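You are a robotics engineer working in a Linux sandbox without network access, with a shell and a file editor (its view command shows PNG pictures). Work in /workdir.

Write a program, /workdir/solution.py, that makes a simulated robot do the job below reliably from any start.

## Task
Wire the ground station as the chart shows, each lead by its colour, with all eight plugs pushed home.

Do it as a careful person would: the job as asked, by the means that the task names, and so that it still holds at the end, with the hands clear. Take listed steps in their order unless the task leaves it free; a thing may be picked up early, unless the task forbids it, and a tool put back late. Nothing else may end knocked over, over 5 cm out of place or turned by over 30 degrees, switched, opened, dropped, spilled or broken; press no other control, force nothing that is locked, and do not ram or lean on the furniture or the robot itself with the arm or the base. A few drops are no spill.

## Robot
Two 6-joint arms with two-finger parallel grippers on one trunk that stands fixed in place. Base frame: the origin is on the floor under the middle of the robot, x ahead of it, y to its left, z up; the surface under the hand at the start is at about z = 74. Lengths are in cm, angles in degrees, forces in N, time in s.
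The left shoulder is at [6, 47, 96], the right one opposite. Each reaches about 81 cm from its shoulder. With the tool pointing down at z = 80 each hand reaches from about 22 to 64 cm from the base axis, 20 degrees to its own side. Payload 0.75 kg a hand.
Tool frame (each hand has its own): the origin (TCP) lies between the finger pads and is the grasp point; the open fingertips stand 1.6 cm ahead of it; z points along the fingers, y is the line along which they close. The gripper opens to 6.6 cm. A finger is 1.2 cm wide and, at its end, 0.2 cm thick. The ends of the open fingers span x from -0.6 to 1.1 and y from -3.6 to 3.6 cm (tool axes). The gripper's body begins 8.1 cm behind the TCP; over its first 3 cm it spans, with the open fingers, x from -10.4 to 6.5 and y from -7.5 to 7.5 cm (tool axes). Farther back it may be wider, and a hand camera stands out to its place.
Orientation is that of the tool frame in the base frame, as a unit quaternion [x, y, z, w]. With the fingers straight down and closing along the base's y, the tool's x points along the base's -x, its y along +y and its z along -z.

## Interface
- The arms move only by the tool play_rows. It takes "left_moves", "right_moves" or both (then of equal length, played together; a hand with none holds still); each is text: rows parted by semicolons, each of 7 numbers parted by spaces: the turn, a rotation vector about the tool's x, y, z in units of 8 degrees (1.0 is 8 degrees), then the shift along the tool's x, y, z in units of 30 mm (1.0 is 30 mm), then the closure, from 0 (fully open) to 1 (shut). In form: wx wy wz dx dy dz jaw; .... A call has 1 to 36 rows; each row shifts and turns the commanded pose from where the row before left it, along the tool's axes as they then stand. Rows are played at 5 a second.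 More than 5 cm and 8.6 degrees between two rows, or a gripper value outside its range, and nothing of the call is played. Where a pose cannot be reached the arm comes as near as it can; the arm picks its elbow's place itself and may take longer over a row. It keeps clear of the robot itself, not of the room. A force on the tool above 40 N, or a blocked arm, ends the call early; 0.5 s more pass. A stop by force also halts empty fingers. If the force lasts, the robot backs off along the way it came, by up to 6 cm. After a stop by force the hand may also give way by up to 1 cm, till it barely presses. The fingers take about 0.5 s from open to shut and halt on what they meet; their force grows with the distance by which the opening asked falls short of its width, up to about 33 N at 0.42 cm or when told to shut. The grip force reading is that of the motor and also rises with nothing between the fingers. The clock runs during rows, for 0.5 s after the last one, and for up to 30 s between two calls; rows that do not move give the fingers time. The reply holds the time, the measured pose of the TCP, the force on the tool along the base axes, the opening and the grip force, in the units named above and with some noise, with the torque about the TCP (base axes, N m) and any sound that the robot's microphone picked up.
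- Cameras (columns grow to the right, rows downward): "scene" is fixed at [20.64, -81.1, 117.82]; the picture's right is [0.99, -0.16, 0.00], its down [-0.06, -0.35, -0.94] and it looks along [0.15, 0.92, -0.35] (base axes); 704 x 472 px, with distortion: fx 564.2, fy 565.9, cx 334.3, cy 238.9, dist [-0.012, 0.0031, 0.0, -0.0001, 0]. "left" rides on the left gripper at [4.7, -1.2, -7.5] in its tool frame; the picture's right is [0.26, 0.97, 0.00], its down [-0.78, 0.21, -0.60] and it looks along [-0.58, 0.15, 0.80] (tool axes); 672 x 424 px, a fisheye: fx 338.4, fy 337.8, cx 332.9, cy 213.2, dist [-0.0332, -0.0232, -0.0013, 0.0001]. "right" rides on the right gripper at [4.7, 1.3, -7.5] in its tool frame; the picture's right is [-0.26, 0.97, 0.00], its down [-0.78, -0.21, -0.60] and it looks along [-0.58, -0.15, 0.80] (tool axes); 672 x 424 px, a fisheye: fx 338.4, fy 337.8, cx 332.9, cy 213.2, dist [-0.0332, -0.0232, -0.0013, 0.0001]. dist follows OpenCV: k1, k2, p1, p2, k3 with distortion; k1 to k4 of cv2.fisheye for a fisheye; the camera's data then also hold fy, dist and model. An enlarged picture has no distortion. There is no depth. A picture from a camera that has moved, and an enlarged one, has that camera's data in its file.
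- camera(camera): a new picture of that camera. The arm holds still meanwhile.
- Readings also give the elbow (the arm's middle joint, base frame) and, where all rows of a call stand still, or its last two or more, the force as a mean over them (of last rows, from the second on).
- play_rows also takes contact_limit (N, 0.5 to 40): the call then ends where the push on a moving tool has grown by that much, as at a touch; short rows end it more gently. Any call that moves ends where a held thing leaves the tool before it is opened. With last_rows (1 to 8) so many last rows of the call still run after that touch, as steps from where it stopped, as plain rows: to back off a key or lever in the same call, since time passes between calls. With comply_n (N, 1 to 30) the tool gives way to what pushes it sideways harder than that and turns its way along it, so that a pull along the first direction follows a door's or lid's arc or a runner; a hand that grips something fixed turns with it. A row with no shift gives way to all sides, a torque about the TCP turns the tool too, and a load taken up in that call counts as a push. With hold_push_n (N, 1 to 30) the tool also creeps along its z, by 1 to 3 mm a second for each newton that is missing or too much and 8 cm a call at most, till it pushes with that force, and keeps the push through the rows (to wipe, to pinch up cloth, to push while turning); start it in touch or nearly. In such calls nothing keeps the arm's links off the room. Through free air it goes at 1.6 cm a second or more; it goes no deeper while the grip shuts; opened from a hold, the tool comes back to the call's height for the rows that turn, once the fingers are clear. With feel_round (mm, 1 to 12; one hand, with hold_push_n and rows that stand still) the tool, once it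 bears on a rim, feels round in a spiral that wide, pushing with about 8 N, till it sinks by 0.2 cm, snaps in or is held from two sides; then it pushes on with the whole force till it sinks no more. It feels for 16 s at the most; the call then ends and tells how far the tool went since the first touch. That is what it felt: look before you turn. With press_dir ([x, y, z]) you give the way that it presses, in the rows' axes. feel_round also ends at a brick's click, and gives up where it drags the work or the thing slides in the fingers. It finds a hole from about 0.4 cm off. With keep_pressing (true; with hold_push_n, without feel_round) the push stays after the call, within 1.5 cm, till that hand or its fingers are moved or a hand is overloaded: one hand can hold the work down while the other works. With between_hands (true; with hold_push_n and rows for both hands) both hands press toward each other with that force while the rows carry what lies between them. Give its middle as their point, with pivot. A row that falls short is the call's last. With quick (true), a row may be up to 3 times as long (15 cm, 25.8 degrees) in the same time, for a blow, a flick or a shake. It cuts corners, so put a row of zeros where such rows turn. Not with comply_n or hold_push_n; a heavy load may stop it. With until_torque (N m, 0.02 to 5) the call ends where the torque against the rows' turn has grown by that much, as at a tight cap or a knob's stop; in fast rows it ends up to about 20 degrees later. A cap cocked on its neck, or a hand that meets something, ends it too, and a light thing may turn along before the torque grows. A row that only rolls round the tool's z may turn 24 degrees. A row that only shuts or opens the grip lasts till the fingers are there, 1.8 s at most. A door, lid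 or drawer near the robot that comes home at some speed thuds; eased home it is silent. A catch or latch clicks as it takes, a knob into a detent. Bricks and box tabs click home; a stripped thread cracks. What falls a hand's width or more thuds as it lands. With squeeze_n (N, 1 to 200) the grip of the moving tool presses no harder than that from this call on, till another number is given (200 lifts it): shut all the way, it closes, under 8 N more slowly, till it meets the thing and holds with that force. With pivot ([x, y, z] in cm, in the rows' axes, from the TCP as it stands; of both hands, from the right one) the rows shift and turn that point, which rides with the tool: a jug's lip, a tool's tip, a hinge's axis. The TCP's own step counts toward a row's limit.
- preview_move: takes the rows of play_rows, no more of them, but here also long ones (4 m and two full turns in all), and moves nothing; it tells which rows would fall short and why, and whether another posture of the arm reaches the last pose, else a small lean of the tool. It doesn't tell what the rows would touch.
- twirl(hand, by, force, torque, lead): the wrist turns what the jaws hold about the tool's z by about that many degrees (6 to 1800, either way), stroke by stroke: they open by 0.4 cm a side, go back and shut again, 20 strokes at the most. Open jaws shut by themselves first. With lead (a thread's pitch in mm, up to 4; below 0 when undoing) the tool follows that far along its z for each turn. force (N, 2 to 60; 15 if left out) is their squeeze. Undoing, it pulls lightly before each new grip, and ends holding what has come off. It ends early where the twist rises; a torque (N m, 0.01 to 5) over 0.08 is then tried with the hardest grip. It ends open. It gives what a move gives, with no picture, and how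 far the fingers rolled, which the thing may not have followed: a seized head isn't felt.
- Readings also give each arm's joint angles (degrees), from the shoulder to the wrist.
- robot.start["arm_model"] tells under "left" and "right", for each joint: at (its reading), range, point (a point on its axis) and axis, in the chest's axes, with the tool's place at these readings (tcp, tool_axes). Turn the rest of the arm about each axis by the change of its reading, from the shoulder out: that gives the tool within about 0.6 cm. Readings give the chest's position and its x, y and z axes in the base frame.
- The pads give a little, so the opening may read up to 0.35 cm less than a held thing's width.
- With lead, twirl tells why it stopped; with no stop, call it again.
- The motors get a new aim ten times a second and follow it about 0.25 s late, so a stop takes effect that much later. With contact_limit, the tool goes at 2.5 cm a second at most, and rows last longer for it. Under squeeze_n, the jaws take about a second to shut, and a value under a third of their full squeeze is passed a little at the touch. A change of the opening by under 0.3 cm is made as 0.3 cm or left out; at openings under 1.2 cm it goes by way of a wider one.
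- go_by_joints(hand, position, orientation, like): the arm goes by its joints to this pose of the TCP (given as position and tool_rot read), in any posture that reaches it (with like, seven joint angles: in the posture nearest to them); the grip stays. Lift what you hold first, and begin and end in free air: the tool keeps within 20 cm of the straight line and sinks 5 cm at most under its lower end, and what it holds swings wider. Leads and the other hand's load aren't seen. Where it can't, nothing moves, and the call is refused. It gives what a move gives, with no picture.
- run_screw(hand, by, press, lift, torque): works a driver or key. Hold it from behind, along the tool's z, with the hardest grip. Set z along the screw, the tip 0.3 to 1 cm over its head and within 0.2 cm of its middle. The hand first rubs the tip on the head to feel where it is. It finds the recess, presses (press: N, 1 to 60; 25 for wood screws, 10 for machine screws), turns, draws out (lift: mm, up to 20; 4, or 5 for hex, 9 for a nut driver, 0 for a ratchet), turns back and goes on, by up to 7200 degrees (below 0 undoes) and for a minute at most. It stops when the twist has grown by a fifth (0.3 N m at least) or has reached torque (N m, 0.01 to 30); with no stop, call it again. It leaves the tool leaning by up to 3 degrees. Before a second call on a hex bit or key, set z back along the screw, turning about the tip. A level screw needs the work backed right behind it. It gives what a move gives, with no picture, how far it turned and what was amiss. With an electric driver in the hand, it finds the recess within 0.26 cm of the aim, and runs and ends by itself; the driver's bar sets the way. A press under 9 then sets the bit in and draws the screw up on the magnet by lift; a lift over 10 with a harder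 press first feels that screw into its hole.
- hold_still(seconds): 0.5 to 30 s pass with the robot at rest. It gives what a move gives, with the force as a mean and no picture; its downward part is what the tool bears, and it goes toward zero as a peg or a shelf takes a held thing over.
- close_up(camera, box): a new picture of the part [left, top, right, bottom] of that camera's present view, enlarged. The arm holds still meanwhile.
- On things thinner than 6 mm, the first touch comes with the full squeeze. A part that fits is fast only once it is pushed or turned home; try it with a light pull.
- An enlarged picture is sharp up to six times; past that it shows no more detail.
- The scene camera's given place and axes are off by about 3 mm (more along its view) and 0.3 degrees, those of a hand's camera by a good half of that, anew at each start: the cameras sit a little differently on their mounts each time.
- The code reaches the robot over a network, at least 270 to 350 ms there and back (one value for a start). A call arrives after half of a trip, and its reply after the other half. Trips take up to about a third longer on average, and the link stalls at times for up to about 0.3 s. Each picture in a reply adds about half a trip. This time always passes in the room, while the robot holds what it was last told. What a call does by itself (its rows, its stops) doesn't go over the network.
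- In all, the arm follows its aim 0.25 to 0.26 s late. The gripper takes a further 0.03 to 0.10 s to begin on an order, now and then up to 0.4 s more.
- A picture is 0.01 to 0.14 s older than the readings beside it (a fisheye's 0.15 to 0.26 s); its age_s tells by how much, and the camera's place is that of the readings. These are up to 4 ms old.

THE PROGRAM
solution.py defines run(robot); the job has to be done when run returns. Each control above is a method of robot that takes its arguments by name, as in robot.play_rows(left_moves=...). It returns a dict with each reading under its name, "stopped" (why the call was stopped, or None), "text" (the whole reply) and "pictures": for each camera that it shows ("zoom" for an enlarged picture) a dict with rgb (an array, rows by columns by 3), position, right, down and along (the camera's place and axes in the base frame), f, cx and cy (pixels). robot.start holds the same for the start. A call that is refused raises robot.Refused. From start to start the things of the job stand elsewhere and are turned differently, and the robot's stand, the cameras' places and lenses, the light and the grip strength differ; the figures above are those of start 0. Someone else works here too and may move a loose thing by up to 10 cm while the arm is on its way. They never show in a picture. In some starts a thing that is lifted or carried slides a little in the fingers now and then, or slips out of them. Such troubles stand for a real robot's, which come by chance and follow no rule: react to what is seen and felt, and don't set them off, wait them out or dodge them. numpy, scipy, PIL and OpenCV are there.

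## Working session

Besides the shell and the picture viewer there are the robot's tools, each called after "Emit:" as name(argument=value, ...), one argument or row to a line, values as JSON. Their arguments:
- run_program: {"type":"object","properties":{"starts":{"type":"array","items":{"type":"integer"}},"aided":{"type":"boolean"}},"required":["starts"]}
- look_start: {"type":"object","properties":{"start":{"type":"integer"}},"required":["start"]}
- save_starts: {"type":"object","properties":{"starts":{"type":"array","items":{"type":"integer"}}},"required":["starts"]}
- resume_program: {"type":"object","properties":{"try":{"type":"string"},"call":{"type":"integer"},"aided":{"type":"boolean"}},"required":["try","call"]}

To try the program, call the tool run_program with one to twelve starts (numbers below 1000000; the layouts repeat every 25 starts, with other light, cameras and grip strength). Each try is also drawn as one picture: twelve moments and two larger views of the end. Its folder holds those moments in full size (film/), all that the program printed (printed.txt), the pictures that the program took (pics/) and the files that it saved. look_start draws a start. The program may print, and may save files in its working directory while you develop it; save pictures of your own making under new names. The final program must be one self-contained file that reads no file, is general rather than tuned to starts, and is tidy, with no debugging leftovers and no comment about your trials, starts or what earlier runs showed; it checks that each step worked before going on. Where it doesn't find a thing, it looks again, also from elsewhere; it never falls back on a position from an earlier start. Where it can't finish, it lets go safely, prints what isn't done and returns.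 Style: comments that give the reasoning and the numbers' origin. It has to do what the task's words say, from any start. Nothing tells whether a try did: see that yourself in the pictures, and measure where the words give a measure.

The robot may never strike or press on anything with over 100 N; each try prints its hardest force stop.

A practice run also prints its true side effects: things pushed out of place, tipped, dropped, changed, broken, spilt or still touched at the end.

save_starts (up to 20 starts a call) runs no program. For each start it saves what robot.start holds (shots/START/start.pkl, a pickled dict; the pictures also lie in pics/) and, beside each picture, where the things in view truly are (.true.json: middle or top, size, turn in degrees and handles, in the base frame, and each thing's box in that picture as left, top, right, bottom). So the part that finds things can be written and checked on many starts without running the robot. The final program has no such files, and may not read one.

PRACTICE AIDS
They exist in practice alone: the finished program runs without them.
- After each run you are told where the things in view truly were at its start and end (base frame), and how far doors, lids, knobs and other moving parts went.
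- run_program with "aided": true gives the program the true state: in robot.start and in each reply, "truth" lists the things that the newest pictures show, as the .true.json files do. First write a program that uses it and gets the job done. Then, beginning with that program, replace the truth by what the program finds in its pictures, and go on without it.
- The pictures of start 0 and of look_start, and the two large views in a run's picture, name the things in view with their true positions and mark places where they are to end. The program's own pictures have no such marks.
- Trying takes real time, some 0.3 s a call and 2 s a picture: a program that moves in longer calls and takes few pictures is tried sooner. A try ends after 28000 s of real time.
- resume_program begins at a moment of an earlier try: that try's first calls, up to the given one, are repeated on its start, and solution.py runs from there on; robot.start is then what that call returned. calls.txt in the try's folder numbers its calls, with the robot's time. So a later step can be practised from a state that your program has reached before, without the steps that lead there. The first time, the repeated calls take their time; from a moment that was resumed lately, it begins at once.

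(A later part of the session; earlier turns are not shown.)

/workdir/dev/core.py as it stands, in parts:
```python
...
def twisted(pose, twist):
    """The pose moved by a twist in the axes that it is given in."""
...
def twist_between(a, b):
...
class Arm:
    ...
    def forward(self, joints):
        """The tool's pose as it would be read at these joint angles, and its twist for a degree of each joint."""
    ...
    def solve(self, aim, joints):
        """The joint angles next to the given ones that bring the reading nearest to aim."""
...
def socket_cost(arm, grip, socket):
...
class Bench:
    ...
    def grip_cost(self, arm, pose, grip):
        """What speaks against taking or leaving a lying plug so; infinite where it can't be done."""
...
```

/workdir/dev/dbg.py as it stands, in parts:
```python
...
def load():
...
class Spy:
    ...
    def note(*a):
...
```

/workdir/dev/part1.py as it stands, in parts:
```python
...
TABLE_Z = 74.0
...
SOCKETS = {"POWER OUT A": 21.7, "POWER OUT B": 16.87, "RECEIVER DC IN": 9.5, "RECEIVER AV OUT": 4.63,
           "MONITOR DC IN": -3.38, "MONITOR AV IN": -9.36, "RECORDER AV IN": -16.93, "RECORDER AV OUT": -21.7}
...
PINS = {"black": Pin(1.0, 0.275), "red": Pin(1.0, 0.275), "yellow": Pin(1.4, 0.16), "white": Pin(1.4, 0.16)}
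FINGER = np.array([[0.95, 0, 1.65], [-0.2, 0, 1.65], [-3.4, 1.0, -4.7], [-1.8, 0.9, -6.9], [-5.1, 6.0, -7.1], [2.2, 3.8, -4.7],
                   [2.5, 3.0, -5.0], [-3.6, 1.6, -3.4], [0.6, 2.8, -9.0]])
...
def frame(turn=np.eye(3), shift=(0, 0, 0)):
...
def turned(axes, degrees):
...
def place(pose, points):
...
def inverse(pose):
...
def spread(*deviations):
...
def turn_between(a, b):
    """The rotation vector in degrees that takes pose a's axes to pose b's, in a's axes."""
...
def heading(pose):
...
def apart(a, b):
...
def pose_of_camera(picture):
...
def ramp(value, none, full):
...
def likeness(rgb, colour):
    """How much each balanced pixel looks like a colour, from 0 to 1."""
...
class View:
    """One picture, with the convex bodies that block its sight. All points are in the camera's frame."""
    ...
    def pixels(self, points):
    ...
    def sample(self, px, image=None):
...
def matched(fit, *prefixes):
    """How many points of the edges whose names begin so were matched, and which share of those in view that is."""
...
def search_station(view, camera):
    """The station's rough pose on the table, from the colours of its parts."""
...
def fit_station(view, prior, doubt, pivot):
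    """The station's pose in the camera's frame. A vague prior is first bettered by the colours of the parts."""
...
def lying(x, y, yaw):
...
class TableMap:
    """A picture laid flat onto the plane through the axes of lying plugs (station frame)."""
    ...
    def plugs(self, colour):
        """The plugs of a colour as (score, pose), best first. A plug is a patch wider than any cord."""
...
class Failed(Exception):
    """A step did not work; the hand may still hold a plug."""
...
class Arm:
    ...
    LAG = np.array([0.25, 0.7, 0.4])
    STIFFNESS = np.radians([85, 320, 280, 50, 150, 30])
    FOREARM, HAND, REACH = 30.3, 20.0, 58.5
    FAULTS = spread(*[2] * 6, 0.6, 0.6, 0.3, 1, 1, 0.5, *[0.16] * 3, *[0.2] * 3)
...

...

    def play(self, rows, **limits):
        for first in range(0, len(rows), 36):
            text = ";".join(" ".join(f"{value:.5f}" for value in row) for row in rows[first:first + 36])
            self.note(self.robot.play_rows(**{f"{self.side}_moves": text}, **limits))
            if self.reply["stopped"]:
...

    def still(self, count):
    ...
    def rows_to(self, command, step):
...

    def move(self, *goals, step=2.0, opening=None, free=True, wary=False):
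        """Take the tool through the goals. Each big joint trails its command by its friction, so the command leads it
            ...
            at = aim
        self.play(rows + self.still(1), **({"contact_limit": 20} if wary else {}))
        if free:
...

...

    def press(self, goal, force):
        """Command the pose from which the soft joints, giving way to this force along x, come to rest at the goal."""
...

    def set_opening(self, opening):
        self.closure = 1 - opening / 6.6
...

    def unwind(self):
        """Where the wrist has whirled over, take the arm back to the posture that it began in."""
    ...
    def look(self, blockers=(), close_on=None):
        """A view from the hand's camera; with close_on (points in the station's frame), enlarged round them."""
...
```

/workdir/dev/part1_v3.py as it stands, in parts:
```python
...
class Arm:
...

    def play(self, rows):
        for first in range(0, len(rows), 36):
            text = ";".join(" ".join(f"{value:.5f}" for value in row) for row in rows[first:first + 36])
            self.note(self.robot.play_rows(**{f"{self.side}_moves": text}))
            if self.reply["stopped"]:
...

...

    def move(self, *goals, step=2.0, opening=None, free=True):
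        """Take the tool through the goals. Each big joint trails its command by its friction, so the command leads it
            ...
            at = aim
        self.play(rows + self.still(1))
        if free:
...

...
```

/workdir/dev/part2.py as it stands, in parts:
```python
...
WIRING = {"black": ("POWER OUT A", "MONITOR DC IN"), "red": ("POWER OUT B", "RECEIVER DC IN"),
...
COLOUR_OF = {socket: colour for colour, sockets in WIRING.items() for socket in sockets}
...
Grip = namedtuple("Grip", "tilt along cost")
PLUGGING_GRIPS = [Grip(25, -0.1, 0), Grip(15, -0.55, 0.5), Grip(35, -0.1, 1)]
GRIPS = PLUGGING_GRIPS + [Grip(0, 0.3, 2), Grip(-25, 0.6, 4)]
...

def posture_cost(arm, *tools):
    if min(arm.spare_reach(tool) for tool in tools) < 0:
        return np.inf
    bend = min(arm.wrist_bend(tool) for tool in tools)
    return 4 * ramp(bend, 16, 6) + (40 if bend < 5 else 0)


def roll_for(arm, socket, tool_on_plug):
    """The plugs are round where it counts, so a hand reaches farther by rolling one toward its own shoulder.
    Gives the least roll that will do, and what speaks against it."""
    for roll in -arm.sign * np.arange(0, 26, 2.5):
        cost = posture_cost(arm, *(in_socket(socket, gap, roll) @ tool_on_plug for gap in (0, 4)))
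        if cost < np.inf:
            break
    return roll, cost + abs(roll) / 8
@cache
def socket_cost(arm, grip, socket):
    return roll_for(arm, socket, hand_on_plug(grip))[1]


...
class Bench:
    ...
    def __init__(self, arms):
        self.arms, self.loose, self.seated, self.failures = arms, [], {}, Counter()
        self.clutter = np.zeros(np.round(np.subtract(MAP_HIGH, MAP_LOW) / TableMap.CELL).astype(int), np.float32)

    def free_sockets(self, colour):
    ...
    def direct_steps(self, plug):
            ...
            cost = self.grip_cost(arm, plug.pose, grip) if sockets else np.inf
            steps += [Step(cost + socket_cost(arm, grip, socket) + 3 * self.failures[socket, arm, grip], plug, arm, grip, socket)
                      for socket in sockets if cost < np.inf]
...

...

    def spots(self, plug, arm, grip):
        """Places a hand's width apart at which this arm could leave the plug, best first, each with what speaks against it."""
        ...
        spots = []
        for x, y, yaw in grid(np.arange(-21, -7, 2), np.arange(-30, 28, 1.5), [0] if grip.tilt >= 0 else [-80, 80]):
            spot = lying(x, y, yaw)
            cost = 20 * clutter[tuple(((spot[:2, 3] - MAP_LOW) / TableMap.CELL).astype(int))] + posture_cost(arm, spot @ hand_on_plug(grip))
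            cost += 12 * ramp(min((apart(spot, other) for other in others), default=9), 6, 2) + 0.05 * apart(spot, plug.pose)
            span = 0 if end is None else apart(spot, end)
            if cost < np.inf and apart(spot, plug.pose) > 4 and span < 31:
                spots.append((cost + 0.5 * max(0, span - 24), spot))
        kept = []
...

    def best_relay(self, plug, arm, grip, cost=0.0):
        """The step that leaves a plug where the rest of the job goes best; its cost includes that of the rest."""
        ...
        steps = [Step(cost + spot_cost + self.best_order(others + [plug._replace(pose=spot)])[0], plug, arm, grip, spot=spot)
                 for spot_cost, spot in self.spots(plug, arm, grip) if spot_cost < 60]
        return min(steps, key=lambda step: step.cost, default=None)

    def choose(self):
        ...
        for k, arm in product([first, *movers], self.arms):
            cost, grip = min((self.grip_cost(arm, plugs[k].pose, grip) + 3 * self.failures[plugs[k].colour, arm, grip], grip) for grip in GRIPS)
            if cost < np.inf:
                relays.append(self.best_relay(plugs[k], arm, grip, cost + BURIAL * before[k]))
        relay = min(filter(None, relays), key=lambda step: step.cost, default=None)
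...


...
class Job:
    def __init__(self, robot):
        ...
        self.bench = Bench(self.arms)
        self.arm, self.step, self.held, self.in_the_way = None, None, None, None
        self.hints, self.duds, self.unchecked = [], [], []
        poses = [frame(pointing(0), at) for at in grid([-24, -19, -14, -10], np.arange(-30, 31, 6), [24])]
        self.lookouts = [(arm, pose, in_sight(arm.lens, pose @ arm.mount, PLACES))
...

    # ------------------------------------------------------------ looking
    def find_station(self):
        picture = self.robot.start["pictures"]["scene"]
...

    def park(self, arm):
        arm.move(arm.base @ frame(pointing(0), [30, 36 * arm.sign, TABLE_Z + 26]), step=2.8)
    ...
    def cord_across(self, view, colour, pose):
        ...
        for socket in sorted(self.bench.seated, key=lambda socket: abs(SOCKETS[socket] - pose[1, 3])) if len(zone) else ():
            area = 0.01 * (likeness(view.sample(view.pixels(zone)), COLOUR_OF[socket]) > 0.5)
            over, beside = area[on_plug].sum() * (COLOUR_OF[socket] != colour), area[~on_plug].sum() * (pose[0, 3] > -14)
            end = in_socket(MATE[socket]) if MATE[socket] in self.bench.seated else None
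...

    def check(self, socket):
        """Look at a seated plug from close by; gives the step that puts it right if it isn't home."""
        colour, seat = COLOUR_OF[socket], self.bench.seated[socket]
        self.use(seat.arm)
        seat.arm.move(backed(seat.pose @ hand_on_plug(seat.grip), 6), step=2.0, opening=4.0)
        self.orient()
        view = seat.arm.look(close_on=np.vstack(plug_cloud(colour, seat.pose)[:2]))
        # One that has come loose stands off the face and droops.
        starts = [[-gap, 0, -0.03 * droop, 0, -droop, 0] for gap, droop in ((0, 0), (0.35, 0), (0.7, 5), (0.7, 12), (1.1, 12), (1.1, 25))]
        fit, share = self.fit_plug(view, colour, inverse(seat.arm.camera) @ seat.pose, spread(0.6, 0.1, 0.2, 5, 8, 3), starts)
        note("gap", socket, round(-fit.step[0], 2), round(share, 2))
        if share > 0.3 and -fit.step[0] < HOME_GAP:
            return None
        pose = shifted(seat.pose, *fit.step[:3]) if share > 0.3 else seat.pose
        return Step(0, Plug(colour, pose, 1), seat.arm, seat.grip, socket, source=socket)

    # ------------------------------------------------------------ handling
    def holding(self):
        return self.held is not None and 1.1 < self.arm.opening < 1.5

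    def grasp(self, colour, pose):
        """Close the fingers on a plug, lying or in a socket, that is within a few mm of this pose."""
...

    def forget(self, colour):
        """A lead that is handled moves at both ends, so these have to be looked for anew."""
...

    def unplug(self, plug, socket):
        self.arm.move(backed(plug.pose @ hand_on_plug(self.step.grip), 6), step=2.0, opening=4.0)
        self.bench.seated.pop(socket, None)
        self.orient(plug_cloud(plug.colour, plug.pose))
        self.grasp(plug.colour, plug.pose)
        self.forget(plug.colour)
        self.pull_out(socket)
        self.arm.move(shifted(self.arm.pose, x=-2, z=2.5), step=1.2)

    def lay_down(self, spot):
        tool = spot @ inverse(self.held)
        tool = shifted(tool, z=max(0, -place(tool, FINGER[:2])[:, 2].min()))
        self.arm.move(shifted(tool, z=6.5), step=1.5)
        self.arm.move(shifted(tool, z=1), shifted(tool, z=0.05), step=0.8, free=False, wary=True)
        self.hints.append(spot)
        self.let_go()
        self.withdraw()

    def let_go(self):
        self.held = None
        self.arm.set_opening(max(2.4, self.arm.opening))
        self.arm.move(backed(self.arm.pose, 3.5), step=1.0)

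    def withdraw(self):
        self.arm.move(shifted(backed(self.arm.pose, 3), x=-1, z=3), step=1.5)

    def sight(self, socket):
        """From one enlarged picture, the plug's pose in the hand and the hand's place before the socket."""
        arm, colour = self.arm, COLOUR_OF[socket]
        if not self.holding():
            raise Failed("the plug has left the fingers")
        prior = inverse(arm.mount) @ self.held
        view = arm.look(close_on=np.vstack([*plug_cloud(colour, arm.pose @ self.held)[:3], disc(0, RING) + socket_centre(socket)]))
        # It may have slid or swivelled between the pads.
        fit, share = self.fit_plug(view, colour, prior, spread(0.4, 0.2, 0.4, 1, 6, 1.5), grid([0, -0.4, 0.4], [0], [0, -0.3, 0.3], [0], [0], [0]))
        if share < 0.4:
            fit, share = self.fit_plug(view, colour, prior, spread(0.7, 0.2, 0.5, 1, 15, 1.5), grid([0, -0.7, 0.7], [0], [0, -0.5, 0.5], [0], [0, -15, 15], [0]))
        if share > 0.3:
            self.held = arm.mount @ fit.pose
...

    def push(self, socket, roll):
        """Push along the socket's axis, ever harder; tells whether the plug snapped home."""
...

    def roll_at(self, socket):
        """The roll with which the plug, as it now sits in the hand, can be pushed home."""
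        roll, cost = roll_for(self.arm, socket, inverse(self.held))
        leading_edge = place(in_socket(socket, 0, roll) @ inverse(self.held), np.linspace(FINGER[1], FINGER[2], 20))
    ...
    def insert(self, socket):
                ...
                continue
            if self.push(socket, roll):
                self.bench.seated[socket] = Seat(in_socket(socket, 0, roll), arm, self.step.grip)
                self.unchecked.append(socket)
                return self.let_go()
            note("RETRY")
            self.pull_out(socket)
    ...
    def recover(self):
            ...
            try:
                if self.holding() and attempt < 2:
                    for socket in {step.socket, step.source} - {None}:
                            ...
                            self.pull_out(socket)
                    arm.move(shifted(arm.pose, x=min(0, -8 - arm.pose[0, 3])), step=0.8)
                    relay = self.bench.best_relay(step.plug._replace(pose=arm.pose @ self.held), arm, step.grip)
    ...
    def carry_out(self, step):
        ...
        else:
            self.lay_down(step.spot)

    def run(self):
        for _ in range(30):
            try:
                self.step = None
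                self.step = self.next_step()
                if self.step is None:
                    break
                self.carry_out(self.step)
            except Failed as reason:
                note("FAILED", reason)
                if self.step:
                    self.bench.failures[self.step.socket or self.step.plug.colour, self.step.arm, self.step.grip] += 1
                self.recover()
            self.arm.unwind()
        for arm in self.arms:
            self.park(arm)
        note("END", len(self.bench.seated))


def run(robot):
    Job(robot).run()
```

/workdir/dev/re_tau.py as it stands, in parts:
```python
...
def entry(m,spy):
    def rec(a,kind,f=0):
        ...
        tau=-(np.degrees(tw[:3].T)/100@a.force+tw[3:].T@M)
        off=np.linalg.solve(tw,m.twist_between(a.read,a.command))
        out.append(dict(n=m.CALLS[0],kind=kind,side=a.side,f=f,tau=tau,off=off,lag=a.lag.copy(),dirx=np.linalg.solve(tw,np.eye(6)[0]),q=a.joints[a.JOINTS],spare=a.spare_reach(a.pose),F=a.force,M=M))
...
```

```bash
cd /workdir; python - <<'E'
s=open('dev/re_tau.py').read()
s=s.replace("off=np.linalg.solve(tw,m.twist_between(a.read,a.command))","""goal=m.twisted(a.forward(a.joints)[0],m.twist_between(a.read,a.command));q=a.joints.copy()
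        for _ in range(12):
            t,w=a.forward(q);q[a.JOINTS]+=np.clip(np.linalg.solve(w,m.twist_between(t,goal)),-5,5)
        off=(q-a.joints)[a.JOINTS]""")
open('dev/re_tau.py','w').write(s)
E
for s in 18 3; do python dev/re_tau.py 017_start$s & done; wait; for s in 0 14; do python dev/re_tau.py 017_start$s & done; wait
python - <<'E'
import pickle,numpy as np
np.set_printoptions(precision=2,suppress=True,linewidth=200)
for s in (18,3,0,14):
    D=pickle.load(open(f'/workdir/runs/017_start{s}/tau.pkl','rb'))
    X=[];Y=[];base=None
    for a,b in zip(D,D[1:]):
        if a['kind']=='creep':base=a
        if a['kind']=='press' and b['kind']=='press' and 8<=a['f']<b['f'] and a['spare']>4:X.append(a['off']-base['off']);Y.append(a['tau']-base['tau'])
    X=np.array(X);Y=np.array(Y)
    k=(X*Y).sum(0)/(X*X).sum(0);print(s,len(X),np.degrees(k),'res',(Y-k*X).std(0),'mean off',X.mean(0),'tau',Y.mean(0))
D=pickle.load(open(f'/workdir/runs/017_start18/tau.pkl','rb'))
for a in D:
    if 90<=a['n']<=104 or 281<=a['n']<=291:print(a['n'],a['kind'],a['f'],'tau',a['tau'],'off',a['off'],a['F'],a['M'])
E
```

```text
18 42 [ 77.26 232.83 260.73  42.41  81.96   8.4 ] res [0.39 0.74 1.32 0.26 0.56 0.07] mean off [-2.12 -0.41 -0.6  -1.2  -0.98  0.37] tau [-2.81 -1.59 -2.93 -0.87 -1.47  0.08]
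3 30 [ 81.1  217.79 231.73  41.74  87.     2.87] res [0.44 0.87 1.18 0.29 0.58 0.08] mean off [-2.22 -0.34 -0.61 -1.26 -0.73  0.45] tau [-3.17 -1.3  -2.7  -1.01 -1.2   0.07]
0 36 [ 79.48 177.71 232.6   34.04  78.31   4.58] res [0.37 0.84 1.07 0.18 0.59 0.07] mean off [-2.48 -0.33 -0.69 -1.53 -0.76  0.7 ] tau [-3.44 -1.04 -2.9  -0.92 -1.09  0.07]
14 26 [ 79.29 193.64 233.32  34.09  82.95   5.05] res [0.23 0.75 0.91 0.35 0.59 0.08] mean off [-1.88 -0.38 -0.62 -1.26 -0.78  0.58] tau [-2.57 -1.31 -2.61 -0.78 -1.19  0.09]
90 creep 0 tau [ 0.78 -2.08 -3.68  0.06 -3.29 -0.01] off [-0.25  0.72 -0.44  0.    0.02 -0.  ] [-12.56 -14.35   1.4 ] [ 0.05 -0.13 -0.02]
91 press 2 tau [-0.37 -1.93 -3.66 -0.26 -3.52  0.04] off [-0.67  0.41  0.05 -0.56 -0.27  0.48] [-14.86 -14.24   2.  ] [ 0.08 -0.03  0.07]
92 press 4 tau [-1.78 -1.03 -2.23 -0.48 -2.4   0.03] off [-1.51 -0.12  1.03 -1.   -1.11  0.48] [-11.83  -8.15   1.9 ] [-0.05 -0.04  0.  ]
93 press 6 tau [-2.97  0.49  0.1  -0.79 -0.15  0.08] off [-2.13 -0.12  0.8  -1.32 -0.93  0.33] [-3.59  2.42  1.2 ] [-0.1   0.21  0.09]
94 press 8 tau [-2.75 -1.34 -2.42 -0.95 -2.51 -0.06] off [-2.73  0.9  -1.32 -1.47  0.06  0.12] [-12.63  -6.85   1.6 ] [-0.05  0.24 -0.04]
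95 press 10 tau [-4.34 -1.27 -1.84 -1.21 -1.68  0.12] off [-3.36  2.46 -4.66 -1.61  1.78  0.12] [-11.01  -2.25   0.6 ] [-0.09  0.17  0.13]
96 press 12 tau [-4.26 -0.55 -1.44 -1.2  -1.58  0.06] off [ -4.02   5.83 -11.61  -1.58   5.21  -0.51] [-11.21  -2.55   1.6 ] [0.   0.12 0.09]
97 press 14 tau [-5.45 -1.18 -1.87 -1.64 -1.77  0.02] off [ -4.65  10.52 -16.27  -1.07  10.07  -2.45] [-12.91  -1.75   0.9 ] [0.02 0.24 0.08]
98 press 16 tau [-6.5  -1.5  -2.38 -1.8  -2.31  0.14] off [-5.3  -2.41 -6.   -7.38 -2.44  5.38] [-16.72  -3.63   1.2 ] [0.04 0.07 0.19]
99 press 18 tau [-5.87 -2.11 -2.68 -1.67 -2.32  0.14] off [ -5.97   7.72 -13.55  -0.41   7.47  -2.34] [-15.92  -4.13   0.2 ] [0.08 0.04 0.19]
100 press 20 tau [-6.87 -3.66 -4.64 -1.86 -3.84  0.24] off [ -6.66   8.66 -12.64  -1.86   9.36  -0.83] [-23.04  -9.3    0.  ] [ 0.01 -0.05  0.26]
101 press 22 tau [-7.89 -2.2  -2.7  -2.03 -2.08  0.13] off [ -7.4    9.78 -10.    -2.22  10.     0.27] [-17.2   -1.03  -0.2 ] [-0.06 -0.04  0.11]
102 press 24 tau [-8.54 -4.27 -4.29 -2.23 -2.98  0.29] off [ -8.08  10.   -10.    -2.27  10.    -1.37] [-20.72  -3.61  -2.2 ] [-0.06 -0.05  0.29]
103 press 26 tau [-7.94 -2.81 -3.41 -1.97 -2.74  0.31] off [ -8.82  10.   -10.    -2.58  10.    -4.13] [-19.72  -3.82  -0.2 ] [-0.09 -0.09  0.29]
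104 press 28 tau [-9.52 -2.57 -2.57 -2.42 -1.69  0.23] off [ -9.46  10.   -10.    -3.35  10.    -4.43] [-16.59   2.77  -1.3 ] [-0.17  0.07  0.2 ]
281 creep 0 tau [ 0.1  -0.5  -2.77 -0.24 -1.47 -0.  ] off [-0.25  0.7  -0.41  0.    0.   -0.  ] [-8.12 -4.07  1.7 ] [ 0.05 -0.08  0.02]
282 press 2 tau [-0.04 -0.43 -2.83 -0.2  -1.54  0.07] off [-0.44  0.59 -0.39 -0.22 -0.1   0.24] [-8.52 -4.06  2.  ] [ 0.01 -0.06  0.08]
283 press 4 tau [-0.95 -0.99 -3.59 -0.54 -1.75  0.  ] off [-0.72  0.62 -0.64 -0.78 -0.04  0.58] [-10.91  -3.15   1.4 ] [ 0.04 -0.06  0.02]
284 press 6 tau [-0.51 -1.38 -3.97 -0.45 -1.93  0.08] off [-0.97  0.45 -0.56 -1.03 -0.25  0.64] [-10.92  -4.25   0.9 ] [ 0.06 -0.    0.11]
285 press 8 tau [-1.52 -1.07 -4.17 -0.74 -2.07  0.07] off [-1.33  0.41 -0.79 -0.88 -0.29  0.55] [-13.01  -3.05   2.1 ] [0.05 0.13 0.09]
286 press 10 tau [-1.54 -2.18 -4.56 -0.75 -2.05  0.1 ] off [-1.6   0.28 -0.79 -0.72 -0.3   0.22] [-12.21  -2.65  -0.2 ] [-0.01  0.14  0.1 ]
287 press 12 tau [-2.08 -1.68 -5.33 -0.92 -2.55  0.04] off [-2.01  0.32 -1.18 -0.68 -0.47 -0.06] [-16.51  -3.43   1.7 ] [-0.   -0.04  0.05]
288 press 14 tau [-2.6  -2.25 -6.4  -1.16 -3.18  0.06] off [-2.36  0.4  -1.49 -0.82 -0.49 -0.01] [-19.11  -3.42   1.9 ] [-0.14  0.24  0.  ]
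289 press 16 tau [-3.37 -2.13 -7.49 -1.28 -3.6   0.18] off [-2.62  0.22 -1.31 -1.11 -1.    0.15] [-24.02  -4.5    3.  ] [-0.   -0.05  0.2 ]
290 press 18 tau [-3.54 -1.62 -6.69 -1.35 -3.57  0.1 ] off [-2.98  0.2  -1.4  -1.39 -1.42  0.12] [-22.01  -2.81   4.1 ] [-0.25  0.36 -0.01]
291 press 20 tau [-4.15 -3.31 -7.83 -1.55 -3.42  0.15] off [-3.07 -0.04 -1.31 -1.41 -1.02  0.1 ] [-23.71  -2.7    0.5 ] [0.07 0.02 0.19]
```

```bash
cd /workdir; python - <<'E'
def sub(s,a,b):
    assert s.count(a)==1,(s.count(a),a)
    return s.replace(a,b)
def between(s,a,b,new):
    i=s.index(a);j=s.index(b,i);return s[:i]+new+s[j:]
s=open('dev/part1.py').read()
s=sub(s,"np.radians([85, 320, 280, 50, 150, 30])","np.radians([80, 220, 240, 40, 85, 30])")
s=sub(s,"30.3, 20.0, 58.5","30.3, 20.0, 59.3")
s=sub(s,"def play(self, rows, **limits):","def play(self, rows):")
s=sub(s,'''{f"{self.side}_moves": text}, **limits))''','''{f"{self.side}_moves": text}))''')
s=sub(s,"opening=None, free=True, wary=False):","opening=None, free=True):")
s=sub(s,'''self.play(rows + self.still(1), **({"contact_limit": 20} if wary else {}))''',"self.play(rows + self.still(1))")
s=between(s,"    def press(self","    def set_opening",'''    def press(self, goal, force, way=1):
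        """Command the pose from which the soft joints, giving way to this force, come to rest at the goal
        as they run forward (way 1) or backward (-1) along x."""
        tool, twists = self.forward(self.joints)
        travel = np.linalg.lstsq(twists, [way, 0, 0, 0, 0, 0], rcond=None)[0][:3]
        self.lag, aims = self.LAG * np.clip(travel / 0.3, -1, 1), self.joints.copy()
        aims[self.JOINTS] += np.degrees(force @ twists[:3]) / 100 / self.STIFFNESS + [*self.lag, 0, 0, 0]
        self.play(self.rows_to(twisted(twisted(goal, -self.error), twist_between(tool, self.forward(aims)[0])), 0.5) + self.still(2))

''')
open('dev/part1.py','w').write(s)

s=open('dev/part2.py').read()
s=sub(s,"[Grip(25, -0.1, 0), Grip(15, -0.55, 0.5), Grip(35, -0.1, 1)]","[Grip(25, -0.3, 0), Grip(15, -0.6, 0.5), Grip(35, -0.35, 1)]")
s=between(s,"def posture_cost","@cache\ndef socket_cost",'''def posture_cost(arm, *tools):
    """A stretched arm aims and pushes badly, and a straight wrist whirls."""
    spare, bend = min(map(arm.spare_reach, tools)), min(map(arm.wrist_bend, tools))
    return np.inf if spare < 0 else 12 * ramp(spare, 4, 0) ** 2 + 4 * ramp(bend, 16, 6) + (40 if bend < 5 else 0)


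def roll_for(arm, socket, tool_on_plug):
    """The plugs are round where it counts, so a hand reaches farther by rolling one toward its own shoulder.
    Gives what speaks against the best roll, and that roll."""
    return min((abs(roll) / 6 + posture_cost(arm, *(in_socket(socket, gap, roll) @ tool_on_plug for gap in (0, 4))), roll)
               for roll in -arm.sign * np.arange(0, 26, 2.5))


''')
s=sub(s,"hand_on_plug(grip))[1]\n","hand_on_plug(grip))[0]\n")
s=sub(s,"roll, cost = roll_for(self.arm","cost, roll = roll_for(self.arm")
s=sub(s,'''        self.arms, self.loose, self.seated, self.failures = arms, [], {}, Counter()
        self.clutter = np.zeros(np.round(np.subtract(MAP_HIGH, MAP_LOW) / TableMap.CELL).astype(int), np.float32)
''','''        self.arms, self.loose, self.seated, self.failures, self.relays = arms, [], {}, Counter(), Counter()
        # Where the table hasn't been seen, it counts as if a cord lay at every hand's width.
        self.clutter = np.full(np.round(np.subtract(MAP_HIGH, MAP_LOW) / TableMap.CELL).astype(int), 0.08, np.float32)

    def mistrust(self, aim, arm, grip):
        return 3 * self.failures[aim, arm, grip] + 2 * sum(self.failures[aim, arm, other] for other in GRIPS)
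''')
s=sub(s,"3 * self.failures[socket, arm, grip], plug","self.mistrust(socket, arm, grip), plug")
s=sub(s,"3 * self.failures[plugs[k].colour, arm, grip], grip)","self.mistrust(plugs[k].colour, arm, grip), grip)")
s=sub(s,"def spots(self, plug, arm, grip):","def spots(self, plug, arm, grip, within):")
s=sub(s,"np.arange(-21, -7, 2), np.arange(-30, 28, 1.5)","np.arange(-21, -6, 2), np.arange(-30, 28, 1.5)")
s=sub(s,"cost = 20 * clutter[","cost = 40 * clutter[")
s=sub(s,"+ 0.05 * apart(spot, plug.pose)\n","+ 0.05 * apart(spot, plug.pose)\n            # The farther from the sockets, the less sure is where the cords will come to lie.\n            cost += 0.3 * max(0, -11 - x)\n")
s=sub(s,"and apart(spot, plug.pose) > 4 and","and 4 < apart(spot, plug.pose) < within and")
s=sub(s,"def best_relay(self, plug, arm, grip, cost=0.0):","def best_relay(self, plug, arm, grip, cost=0.0, within=np.inf):")
s=sub(s,"in self.spots(plug, arm, grip) if","in self.spots(plug, arm, grip, within) if")
s=sub(s,"relays.append(self.best_relay(plugs[k], arm, grip, cost + BURIAL * before[k]))",
 "# Each carry may hook cords into each other, so it has to pay, and a second one more so.\n                relays.append(self.best_relay(plugs[k], arm, grip, cost + BURIAL * before[k] + 2 + 4 * self.relays[plugs[k].colour]))")

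s=sub(s,'''        self.arm, self.step, self.held, self.in_the_way = None, None, None, None
''','''        self.arm, self.step, self.held, self.in_the_way = None, None, None, None
        self.friction, self.misses, self.snags = np.zeros(3), 0, Counter()
''')
s=between(s,"    def find_station","    def park",'''    def station_pictures(self):
        yield self.robot.start["pictures"]["scene"]
        for camera in ("scene", "right", "left"):
            yield self.robot.camera(camera=camera)["pictures"][camera]

    def find_station(self):
        for picture in self.station_pictures():
            view, camera = View(picture), pose_of_camera(picture)
            prior = inverse(camera) @ search_station(view, camera)
            doubt = spread(2, 2, 0.4, 0.4, 0.4, 0.4) if view.fisheye is None else spread(1, 1, 1, 4, 4, 4)
            fit = fit_station(view, prior, doubt, inverse(prior)[:3, 3])
            station = camera @ fit.pose
            note("station", station[:3, 3], round(heading(station), 1), matched(fit, "ring"), matched(fit, "board", "box"))
            if matched(fit)[0] >= 60 and matched(fit)[1] > 0.5:
                return frame(turned("z", heading(station)), [*station[:2, 3], TABLE_Z])
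        raise Failed("the station is not to be seen")

''')
s=sub(s,'''            area = 0.01 * (likeness(view.sample(view.pixels(zone)), COLOUR_OF[socket]) > 0.5)
''','''            rgb = view.sample(view.pixels(zone))
            # The sheen on a black plug is as colourless as a white cord, but darker.
            area = 0.01 * (likeness(rgb, COLOUR_OF[socket]) > 0.5) * (COLOUR_OF[socket] != "white" or rgb[:, 1] > 150)
''')
s=between(s,"    def check(self","    # ------------------------------------------------------------ handling",'''    def check(self, socket):
        """Look at a seated plug from close by, in doubt twice; gives the step that puts it right if it isn't home."""
        colour, seat, shifts = COLOUR_OF[socket], self.bench.seated[socket], []
        self.use(seat.arm)
        for back in (6, 4):
            seat.arm.move(backed(seat.pose @ hand_on_plug(seat.grip), back), step=2.0, opening=4.0)
            self.orient()
            view = seat.arm.look(close_on=np.vstack(plug_cloud(colour, seat.pose)[:2]))
            # One that has come loose stands off the face and droops.
            starts = [[-gap, 0, -0.03 * droop, 0, -droop, 0] for gap, droop in ((0, 0), (0.35, 0), (0.7, 5), (0.7, 12), (1.1, 12), (1.1, 25))]
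            fit, share = self.fit_plug(view, colour, inverse(seat.arm.camera) @ seat.pose, spread(0.6, 0.1, 0.2, 5, 8, 3), starts)
            note("gap", socket, round(-fit.step[0], 2), round(share, 2))
            if share > 0.3:
                shifts.append(fit.step[:3])
                if -np.mean(shifts, 0)[0] < HOME_GAP:
                    return None
        return Step(0, Plug(colour, shifted(seat.pose, *(shifts[-1] if shifts else ())), 1), seat.arm, seat.grip, socket, source=socket)

''')
s=between(s,"    def grasp(self","    def forget",'''    def aim_at(self, colour, pose, opening):
        """Bring the open fingers over a plug that is within a few mm of this pose. Gives the enlarged view
        from there and the plug's pose as it shows in that."""
        arm = self.arm
        arm.move(backed(pose @ hand_on_plug(self.step.grip) @ frame(shift=[0, -arm.middle, 0]), 3), step=0.7, opening=opening)
        view = arm.look(close_on=np.vstack(plug_cloud(colour, pose)[:3]))
        fit, share = self.fit_plug(view, colour, inverse(arm.camera) @ pose, spread(0.4, 0.4, 0.15, 5, 3, 4), reaches=(0.5, 0.3, 0.2, 0.1, 0.06))
        return view, arm.camera @ fit.pose if share > 0.35 else pose

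    def grasp(self, pose, seen):
        """Close the fingers on a plug whose roll and pitch are best taken from pose, and the rest from seen."""
        arm, grip = self.arm, self.step.grip
        hand = hand_on_plug(grip) @ frame(shift=[0, -arm.middle, 0])
        tool = frame(turned("z", heading(seen) - heading(pose)) @ pose[:3, :3], seen[:3, 3]) @ hand
        arm.move(backed(tool, 1), shifted(tool, z=-0.15), step=0.5, free=False)
        held, self.friction = inverse(arm.pose) @ seen, arm.force
        note("down", np.round(arm.force, 1), np.round((inverse(tool) @ arm.pose)[:3, 3], 2))
        arm.set_opening(0)
        note("width", arm.opening)
        # The pads leave the plug only its place in their plane, and its pitch.
        self.held = frame(pointing(grip.tilt).T @ turned("y", turn_between(inverse(hand), held)[1]), [held[0, 3], arm.middle, held[2, 3]])

    def pick(self, plug):
        arm, bench, grip = self.arm, self.bench, self.step.grip
        arm.move(backed(plug.pose @ hand_on_plug(grip), 7), step=2.5, opening=4.0)
        self.spot_plugs()
        near = [other for other in bench.loose if other.colour == plug.colour and apart(other.pose, plug.pose) < 2]
        # One that is propped on cords looks turned another way from each side.
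        askew = near and abs(heading(inverse(near[0].pose) @ plug.pose)) > 25
        if not near or askew and self.misses < 2:
            self.hints.append(plug.pose)
            raise Failed("the plug is not where it was seen")
        pose = lying(*near[0].pose[:2, 3], heading(plug.pose)) if askew else near[0].pose
        sweep = place(pose, gripper_sweep(grip))
        self.in_the_way = next((socket for socket in bench.seated if clearance(sweep, [plug_box(socket)]) < 0.05), None)
        if self.in_the_way:
            raise Failed("a seated plug leaves the fingers no room")
        view, seen = self.aim_at(plug.colour, pose, 5.0 if askew else 3.0)
        snag = self.cord_across(view, plug.colour, seen)
        self.snags[plug.colour] += bool(snag)
        if snag and self.snags[plug.colour] == 3:
            self.in_the_way = snag
            raise Failed("a cord stays over the plug")
        self.grasp(pose, seen)
        if arm.opening < 1.1:
            self.duds.append(pose)
            raise Failed("the fingers missed the plug")
        self.forget(plug.colour)
        if askew or not self.holding() or snag and self.snags[plug.colour] < 5:
            # A cord that is caught between the fingers springs back once they have drawn the plug aside and opened.
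            relay = bench.best_relay(plug._replace(pose=pose), arm, grip, within=7)
            note("DRAG", relay and relay.spot[:2, 3])
            arm.move(shifted(arm.pose, z=1.5), step=0.6)
            self.lay_down(relay.spot if relay else shifted(pose, x=-4), 1.5)
            raise Failed("the plug had to be drawn clear first")
        arm.move(shifted(arm.pose, z=1.5), shifted(arm.pose, x=min(0, -9 - plug.pose[0, 3]), z=6.5), step=1.2)

''')
s=between(s,"    def unplug(self","    def withdraw",'''    def unplug(self, plug, socket):
        self.arm.move(backed(plug.pose @ hand_on_plug(self.step.grip), 6), step=2.0, opening=4.0)
        self.orient()
        self.grasp(plug.pose, self.aim_at(plug.colour, plug.pose, 3.0)[1])
        del self.bench.seated[socket]
        self.forget(plug.colour)
        if self.arm.opening < 1.1:
            raise Failed("the socket is empty")
        self.pull_out(socket)
        self.arm.move(shifted(self.arm.pose, x=-2, z=2.5), step=1.2)

    def lay_down(self, spot, height=6.5):
        tool = spot @ inverse(self.held)
        tool = shifted(tool, z=max(0, -place(tool, FINGER[:2])[:, 2].min()))
        self.arm.move(shifted(tool, z=height), step=min(1.5, height / 2))
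        self.arm.move(shifted(tool, z=1), shifted(tool, z=0.05), step=0.5, free=False)
        self.hints.append(spot)
        self.let_go()
        self.withdraw()

    def socket_entered(self):
        """The socket in which the held plug's pin is, if any."""
        if self.held is not None and self.arm.opening > 1.1:
            for socket in WIRING[self.step.plug.colour]:
                if self.tip(socket)[0] > 0.25 and np.linalg.norm(self.tip(socket)[1:]) < 1:
                    return socket
        return None

    def let_go(self):
        if socket := self.socket_entered():
            roll = turn_between(in_socket(socket), self.arm.pose @ self.held)[0]
            self.bench.seated[socket] = Seat(in_socket(socket, 0, roll), self.arm, self.step.grip)
            self.unchecked.append(socket)
        self.held = None
        self.arm.set_opening(min(6.6, max(2.4, self.arm.opening + 1)))
        self.arm.move(backed(self.arm.pose, 3.5), step=1.0)

''')
s=between(s,"    def push(self","    def roll_at",'''    def strain(self, socket, roll, way):
        """Push (way 1) or pull (-1) the held plug along the socket's axis, 2 N harder at each step, keeping it square.
        Yields the force and the tip's place after each step."""
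        arm, trim, extra = self.arm, np.zeros(3), np.zeros(3)
        for force in range(2, 31, 2):
            # The force is read with the friction of the running joints on top; at 40 N the robot would stop.
            wanted, before = self.friction * [way, way, 1] - [way * force, 0, 0], self.tip(socket)
            if np.linalg.norm(wanted) > 38:
                return
            aim = before if before[0] > 0.3 else [max(before[0], 0.1), 0, 0]
            arm.press(self.tool_at(socket, aim, roll, trim), extra + [way * force, 0, 0], way)
            tip, turn = self.tip(socket), turn_between(in_socket(socket, 0, roll), arm.pose @ self.held)
            trim = np.clip(trim - 0.5 * turn, -1.5, 1.5)
            if tip[0] > 0.3 and abs(tip[0] - before[0]) < 0.06:
                extra = np.clip(extra + 0.5 * (arm.force - wanted), -10, 10)
            note("push" if way > 0 else "pull", force, tip, np.round(arm.force, 1), np.round(turn, 1), np.round(extra, 1))
            yield force, tip

    def push(self, socket, roll):
        """Tells whether the plug snapped home, or at least went all the way."""
        arm, snaps, self.friction = self.arm, self.arm.sounds["snap"], self.arm.force
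        with suppress(Failed):
            for force, tip in self.strain(socket, roll, 1):
                on_rim = force >= 6 and tip[0] < 0.2
                if arm.sounds["snap"] > snaps or on_rim or np.abs(tip[1:]).max() > 0.4:
                    break
        arm.press(arm.pose, np.zeros(3))
        return arm.sounds["snap"] > snaps or self.tip(socket)[0] > PINS[COLOUR_OF[socket]].length - 0.15

    def pull_out(self, socket):
        pulls = self.strain(socket, turn_between(in_socket(socket), self.arm.pose @ self.held)[0], -1)
        while self.tip(socket)[0] > 0.25:
            if next(pulls, None) is None:
                self.arm.press(self.arm.pose, np.zeros(3), -1)
                raise Failed("the plug sticks in the socket")
        self.arm.move(shifted(self.arm.pose, x=-2.5), step=0.5)

''')
s=sub(s,'''            if self.push(socket, roll):
                self.bench.seated[socket] = Seat(in_socket(socket, 0, roll), arm, self.step.grip)
                self.unchecked.append(socket)
                return self.let_go()
''','''            if self.push(socket, roll):
                return self.let_go()
''')
s=between(s,"                if self.holding() and attempt < 2:","                    arm.move(shifted(arm.pose, x=min(0, -8",'''                if self.holding() and attempt < 2 and not self.socket_entered():
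''')
s=sub(s,'''        else:
            self.lay_down(step.spot)

''','''        else:
            self.bench.relays[step.plug.colour] += 1
            self.lay_down(step.spot)

''')
s=s[:s.index("    def run(self):")]+'''    def run(self):
        for _ in range(50):
            try:
                self.step = None
                self.step = self.next_step()
                if self.step is None:
                    break
                self.carry_out(self.step)
                self.misses = 0
            except Failed as reason:
                note("FAILED", reason)
                self.misses += 1
                if self.step:
                    self.bench.failures[self.step.socket or self.step.plug.colour, self.step.arm, self.step.grip] += 1
                self.recover()
            self.arm.unwind()
        for arm in self.arms:
            with suppress(Failed):
                self.park(arm)
        note("END", len(self.bench.seated))
        return [socket for socket in SOCKETS if socket not in self.bench.seated or socket in self.unchecked]


def run(robot):
    try:
        undone = Job(robot).run()
    except Failed as reason:
        print(f"Nothing was wired: {reason}.")
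        return
    for socket in undone:
        print(f"Not done: the {COLOUR_OF[socket]} plug is not home in {socket}.")
'''
open('dev/part2.py','w').write(s)
E
cat > dev/t_st2.py <<'E'
import sys;sys.path.insert(0,'/workdir/dev')
import dbg,pickle,numpy as np,time
m=dbg.load();m.SHOW=lambda *a:None
class R:Refused=Exception
for n in range(25):
    st=pickle.load(open(f'/workdir/shots/{n}/start.pkl','rb'));out=[]
    for cam in ('scene','right','left'):
        job=m.Job.__new__(m.Job);job.station_pictures=lambda:[st['pictures'][cam]];log=[];m.note=lambda *a:log.append(a)
        try:job.find_station();ok=''
        except m.Failed:ok='NO'
        a=log[0];out.append(f"{cam[0]} {a[1][:2].round(1)} {a[2]} {a[3][0]}/{a[3][1]:.2f} {a[4][0]}/{a[4][1]:.2f} {ok}")
    print(n,' | '.join(out))
E
python dev/t_st2.py > /tmp/st2.txt 2>&1 & python dev/t_plan.py; wait; cat /tmp/st2.txt
```

```text
0 b23L>22 r9L>17 r2R>10 y-5R>5 [b30L>-17,4] [w-16R>-7,-6] y-12R>-17 w-23R>-22 w-6R>-9 b4R>-3 2.1
1 [b15L>-21,6] r8L>17 r1L>10 [y-11R>-11,2] w-20R>-9 w-26R>-22 y-4R>-17 y2L>5 b22L>22 b6R>-3 9.0
2 [b17L>-19,4] r9L>17 r3L>10 w-19R>-22 y-9R>-17 w-12R>-9 y-2R>5 b23L>22 b4R>-3 4.9
3 b20L>22 [b14L>-19,3] r8L>17 r2R>10 y-11R>5 w-16R>-9 y-4R>-17 w-23R>-22 b3R>-3 6.6
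4 [b19L>-19,6] r9L>17 r2L>10 y-11R>5 w-18R>-9 y-5R>-17 w-25R>-22 b26L>22 b6R>-3 9.8
5 w-14R>-9 w-19R>-22 y1R>-17 [y8R>-15,-3] b21L>22 b14L>-3(12) r11L>17 r4L>10 y-3R>5 3.2
6 w-16R>-9 w-23R>-22 y1R>-17 y8L>5 b15L>-3(11) r13L>10 r20L>17 b21L!0.1>22 0.4
7 [b14R>-11,-2] r10R>17(5) b21L>22 r5R>10 y-4R>5 b-2R>-3 [y-10R>-11,-6] w-15R>-9 y-6R>-17 w-21R>-22 6.8
8 [w-18R>-15,-21] y-1R>-17 b20L>-3(5) r10L>17 r3R>10 b26L>22 y-8R>5 w-21R>-9 w-26R>-22 4.8
9 [r5R>-19,21] y-5R>5 y-12R>-17 b9R>-3 r12R>10 b16L>22 r21L>17 w-20R>-9 w-26R>-22 4.8
10 [b18L>-17,4] r9L>17 r3L>10 y-10R>5 w-16R>-9 w-23R>-22 y-3R>-17 b25L>22 b4R>-3 7.5
11 [r6L>-11,18] y-8R>5 w-15R>-9(36) w-20R>-22 y-1R>-17 r12L>10 b17L>-3(10) r18L>17 b24L>22 8.4
12 r7L>10 y-10R>5 w-19R>-9 y-3R>-17 w-26R>-22 b19L>-3(11) r14L!0.1>17 b26L>22 0.4
13 [b19L>-19,4] r10L>17 r3R>10 y-10R>5 w-19R>-9 w-25R>-22 y-3R>-17 b25L>22 b4R>-3 9.7
14 [b16L>-19,4] r10L>17 r5R>10(6) y-8R>5 w-15R>-9 w-22R>-22 y-2R>-17 b23L>22 b4R>-3 11.4
15 b20L>22 r10L>17 r3R>10(4) y-6R>5 b27L>-3(14) w-20R>-22 y-13R>-17 w-27R>-9 0.9
16 [b16L>-19,3] r9L>17 r2L>10 y-11R>5 w-17R>-9 y-4R>-17 w-24R>-22 b22L>22 b3R>-3 7.6
17 [b18L>-19,3] r12L>17 r5L>10 y-9R>5 w-19R>-9 w-26R>-22 y-2R>-17 b25L>22 b3R>-3 7.8
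18 b16L>22 [b9R>-19,4] r9R>17(4) r3R>10(4) y-9R>5 w-12R>-9 w-20R>-22 y-2R>-17 b4R>-3 8.5
19 [r12L>-11,26] r5R>10 y-11R>5 w-17R>-9 y-4R>-17 w-23R>-22 [b18L>-17,8] b24L>22 b8R>-3 r26L>17 9.4
20 [b14L>-19,4] r8L>17 r1L>10 y-12R>5 w-18R>-9 w-24R>-22 y-5R>-17 b21L>22 b4R>-3 10.0
21 r7L>10 [y-7R>-11,4] w-15R>-9 w-21R>-22 y-0R>-17 y4L>5 b17L>-3(7) r13L!0.3>17 b24L>22 12.4
22 [r10R>-11,15] w-17R>-9 w-23R>-22 r2R>10 y1R>-17 y5R>5 b18R>-3 r15L>17 b24L>22 6.5
23 r13L>17 r6L>10 y-10R>5 w-18R>-9 y-3R>-17 w-24R>-22 b21L>22 [b28L>-19,3] b3R>-3 0.5
24 [b15L>-19,4] r9L>17 r3L>10 y-12R>5 w-17R>-9 w-23R>-22 y-5R!0.1>-17 b22L>22 b4R>-3 9.4
0 s [50.5 -5.9] 0.1 272/0.97 192/0.97  | r [51.8 -4.8] -1.1 158/0.56 104/0.53  | l [48.2 -7.7] -2.9 200/0.71 158/0.80 
1 s [46.1  0.5] 0.3 199/0.71 188/0.95  | r [46.5 -2.4] 1.6 166/0.59 119/0.60  | l [45.8 -0.6] -1.6 214/0.76 172/0.87 
2 s [51.5 -5.6] -0.1 280/1.00 186/0.94  | r [50.1 -9.4] -1.2 158/0.56 110/0.56  | l [52.5 -6.7] 1.3 80/0.29 97/0.49 NO
3 s [50.1 -5.3] -0.1 278/0.99 191/0.96  | r [49.2 -6. ] 1.9 200/0.71 141/0.71  | l [49.2 -5.7] 0.3 131/0.47 137/0.69 
4 s [50.3 -5.3] -0.3 280/1.00 187/0.94  | r [49.6 -5.6] -0.7 200/0.71 150/0.76  | l [48.6 -7.4] -1.9 77/0.28 40/0.20 NO
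5 s [50.3 -5.7] -0.1 280/1.00 179/0.90  | r [46.1 -3.9] 4.9 84/0.30 27/0.14 NO | l [51.3 -3.8] 0.8 99/0.35 40/0.20 NO
6 s [55.4 -0.2] 0.1 278/0.99 187/0.94  | r [53.8 -1.3] 2.8 160/0.57 101/0.51  | l [55.5 -0.2] -0.6 120/0.43 93/0.47 NO
7 s [ 55.6 -15.7] -0.2 280/1.00 190/0.96  | r [ 52.9 -17.3] 5.5 91/0.33 27/0.14 NO | l [ 49.6 -17.8] -7.8 53/0.19 37/0.19 NO
8 s [46.3 -5. ] -0.1 280/1.00 185/0.93  | r [43.7 -3.8] 1.3 240/0.86 182/0.92  | l [46.2 -5.1] -4.0 193/0.71 151/0.77 
9 s [ 49.9 -14.9] 0.2 279/1.00 190/0.96  | r [ 49.3 -16.4] 2.0 240/1.00 182/1.00  | l [ 47.7 -15.9] -7.6 48/0.17 34/0.17 NO
10 s [50.8 -5.6] -0.3 278/0.99 184/0.93  | r [49.5 -5.2] 1.6 200/0.71 153/0.77  | l [50.7 -3.8] -5.0 78/0.28 26/0.13 NO
11 s [49.9 -5.1] -0.1 243/0.87 169/0.85  | r [49.4 -4.7] 2.6 160/0.57 109/0.55  | l [49.8 -4.1] 3.7 129/0.46 100/0.51 NO
12 s [50.5 -5.8] 0.0 240/0.86 175/0.88  | r [49.2 -3. ] 2.1 121/0.43 72/0.36 NO | l [45.9 -4.4] -4.9 58/0.21 17/0.09 NO
13 s [ 50.4 -10.2] -0.4 280/1.00 187/0.94  | r [ 51.1 -11.2] -2.0 226/0.81 178/0.90  | l [ 48.3 -12. ] -3.6 80/0.29 93/0.47 NO
14 s [50.9 -9.7] -0.0 249/0.89 173/0.87  | r [ 50.  -10.7] -1.9 221/0.95 172/1.00  | l [ 45.7 -11.2] 1.1 73/0.28 86/0.45 NO
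15 s [51.1 -4.8] -0.1 280/1.00 191/0.96  | r [49.  -6.3] 0.0 200/0.71 151/0.76  | l [51.7 -5.6] -3.5 78/0.28 32/0.16 NO
16 s [51.2 -4.9] -0.2 262/0.94 186/0.94  | r [49.5 -6.7] 2.3 159/0.57 102/0.52  | l [47.3 -5. ] -7.7 73/0.26 19/0.10 NO
17 s [50.2 -5.3] -0.0 258/0.92 185/0.93  | r [49.6 -2.6] 1.9 175/0.62 146/0.74  | l [51.6 -6.6] -3.6 107/0.38 103/0.52 NO
18 s [ 54.4 -15.3] 0.2 280/1.00 193/0.97  | r [ 53.5 -17.1] 4.5 151/0.54 82/0.41 NO | l [ 54.6 -13.6] -13.1 43/0.18 21/0.11 NO
19 s [ 51.1 -11.2] 0.2 190/0.68 137/0.69  | r [49.6 -9.5] 1.5 199/0.71 165/0.84  | l [ 50.  -10.7] -3.2 138/0.49 138/0.70 
20 s [50.1 -5.1] 0.1 280/1.00 185/0.93  | r [47.2 -5. ] 1.5 239/0.85 161/0.81  | l [48.3 -6.7] -3.7 86/0.31 39/0.20 NO
21 s [50.4 -4.6] 0.0 280/1.00 185/0.93  | r [53.2 -7.5] -2.1 212/0.76 128/0.65  | l [44.2 -4.6] -5.3 33/0.12 17/0.09 NO
22 s [ 50.7 -15.7] 0.2 270/0.96 176/0.89  | r [ 48.9 -17.6] 4.1 189/0.68 130/0.66  | l [ 50.8 -15.1] -1.5 81/0.34 96/0.53 NO
23 s [50.1 -5.6] 0.1 280/1.00 187/0.94  | r [50.  -4.6] 0.3 160/0.57 125/0.63  | l [49.6 -3.6] -3.4 84/0.30 55/0.28 NO
24 s [50.7 -5.7] -0.3 243/0.87 125/0.63  | r [48.7 -3.7] 2.4 159/0.57 132/0.67  | l [51.2 -6.3] -1.9 145/0.52 125/0.63 
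```

```bash
cd /workdir; cat > /tmp/t11.py <<'E'
import sys;sys.path.insert(0,'/workdir/dev')
import dbg,pickle,numpy as np,time,json
m=dbg.load();m.note=lambda *a:None;m.SHOW=lambda *a:None
class R:Refused=Exception
for n in range(25):
    r=R();r.start=pickle.load(open(f'/workdir/shots/{n}/start.pkl','rb'));job=m.Job(r);b=job.bench;base=job.arms[0].base
    T=[t for t in json.load(open(f'/workdir/shots/{n}/pics/000_scene.true.json'))['things'] if 'plug' in t['name']]
    for t,c in zip(T,['red']*2+['black']*2+['yellow']*2+['white']*2):
        P=base@m.frame(m.turned('z',t['yaw']+90),t['centre']);p=m.lying(*P[:2,3],m.heading(P))
        cs=[min(b.grip_cost(a,p,g) for a in job.arms) for g in m.GRIPS]
        if min(cs[:3])>3:print(n,c,p[:2,3].round(1),round(m.heading(p)),np.round(cs,1))
    if n in(0,1,6,7,9,13):print(n,[[round(min(m.socket_cost(a,g,s) for g in m.PLUGGING_GRIPS),1) for s in m.SOCKETS] for a in job.arms])
E
python /tmp/t11.py | sed 's/np.float64//g'
```

```text
0 [[(inf), (inf), (2.6), (0.0), (0.0), (0.0), (0.0), (0.0)], [(0.0), (0.0), (0.0), (1.4), (10.2), (inf), (inf), (inf)]]
1 [[(inf), (inf), (5.1), (2.0), (0.0), (0.0), (0.0), (0.0)], [(0.0), (0.0), (0.0), (0.0), (0.8), (4.2), (inf), (inf)]]
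6 [[(inf), (inf), (inf), (6.5), (0.8), (0.0), (0.0), (0.0)], [(0.0), (0.0), (0.0), (0.3), (5.1), (inf), (inf), (inf)]]
7 [[(11.4), (3.5), (0.0), (0.0), (0.0), (0.0), (0.0), (0.0)], [(0.0), (2.2), (12.2), (inf), (inf), (inf), (inf), (inf)]]
9 [[(4.2), (1.5), (0.0), (0.0), (0.0), (0.0), (0.0), (0.0)], [(0.0), (0.0), (3.5), (12.5), (inf), (inf), (inf), (inf)]]
11 white [ -2.3 -14.9] -40 [36.  36.5 37.  38.  40. ]
13 [[(inf), (4.5), (0.4), (0.0), (0.0), (0.0), (0.0), (0.0)], [(0.0), (0.0), (1.0), (3.8), (inf), (inf), (inf), (inf)]]
14 red [-7.1  4.5] 101 [36.   3.2 37.   4.   5. ]
18 red [-4.1  2.8] 29 [ 3.8 36.5  4.1 39.8  inf]
```

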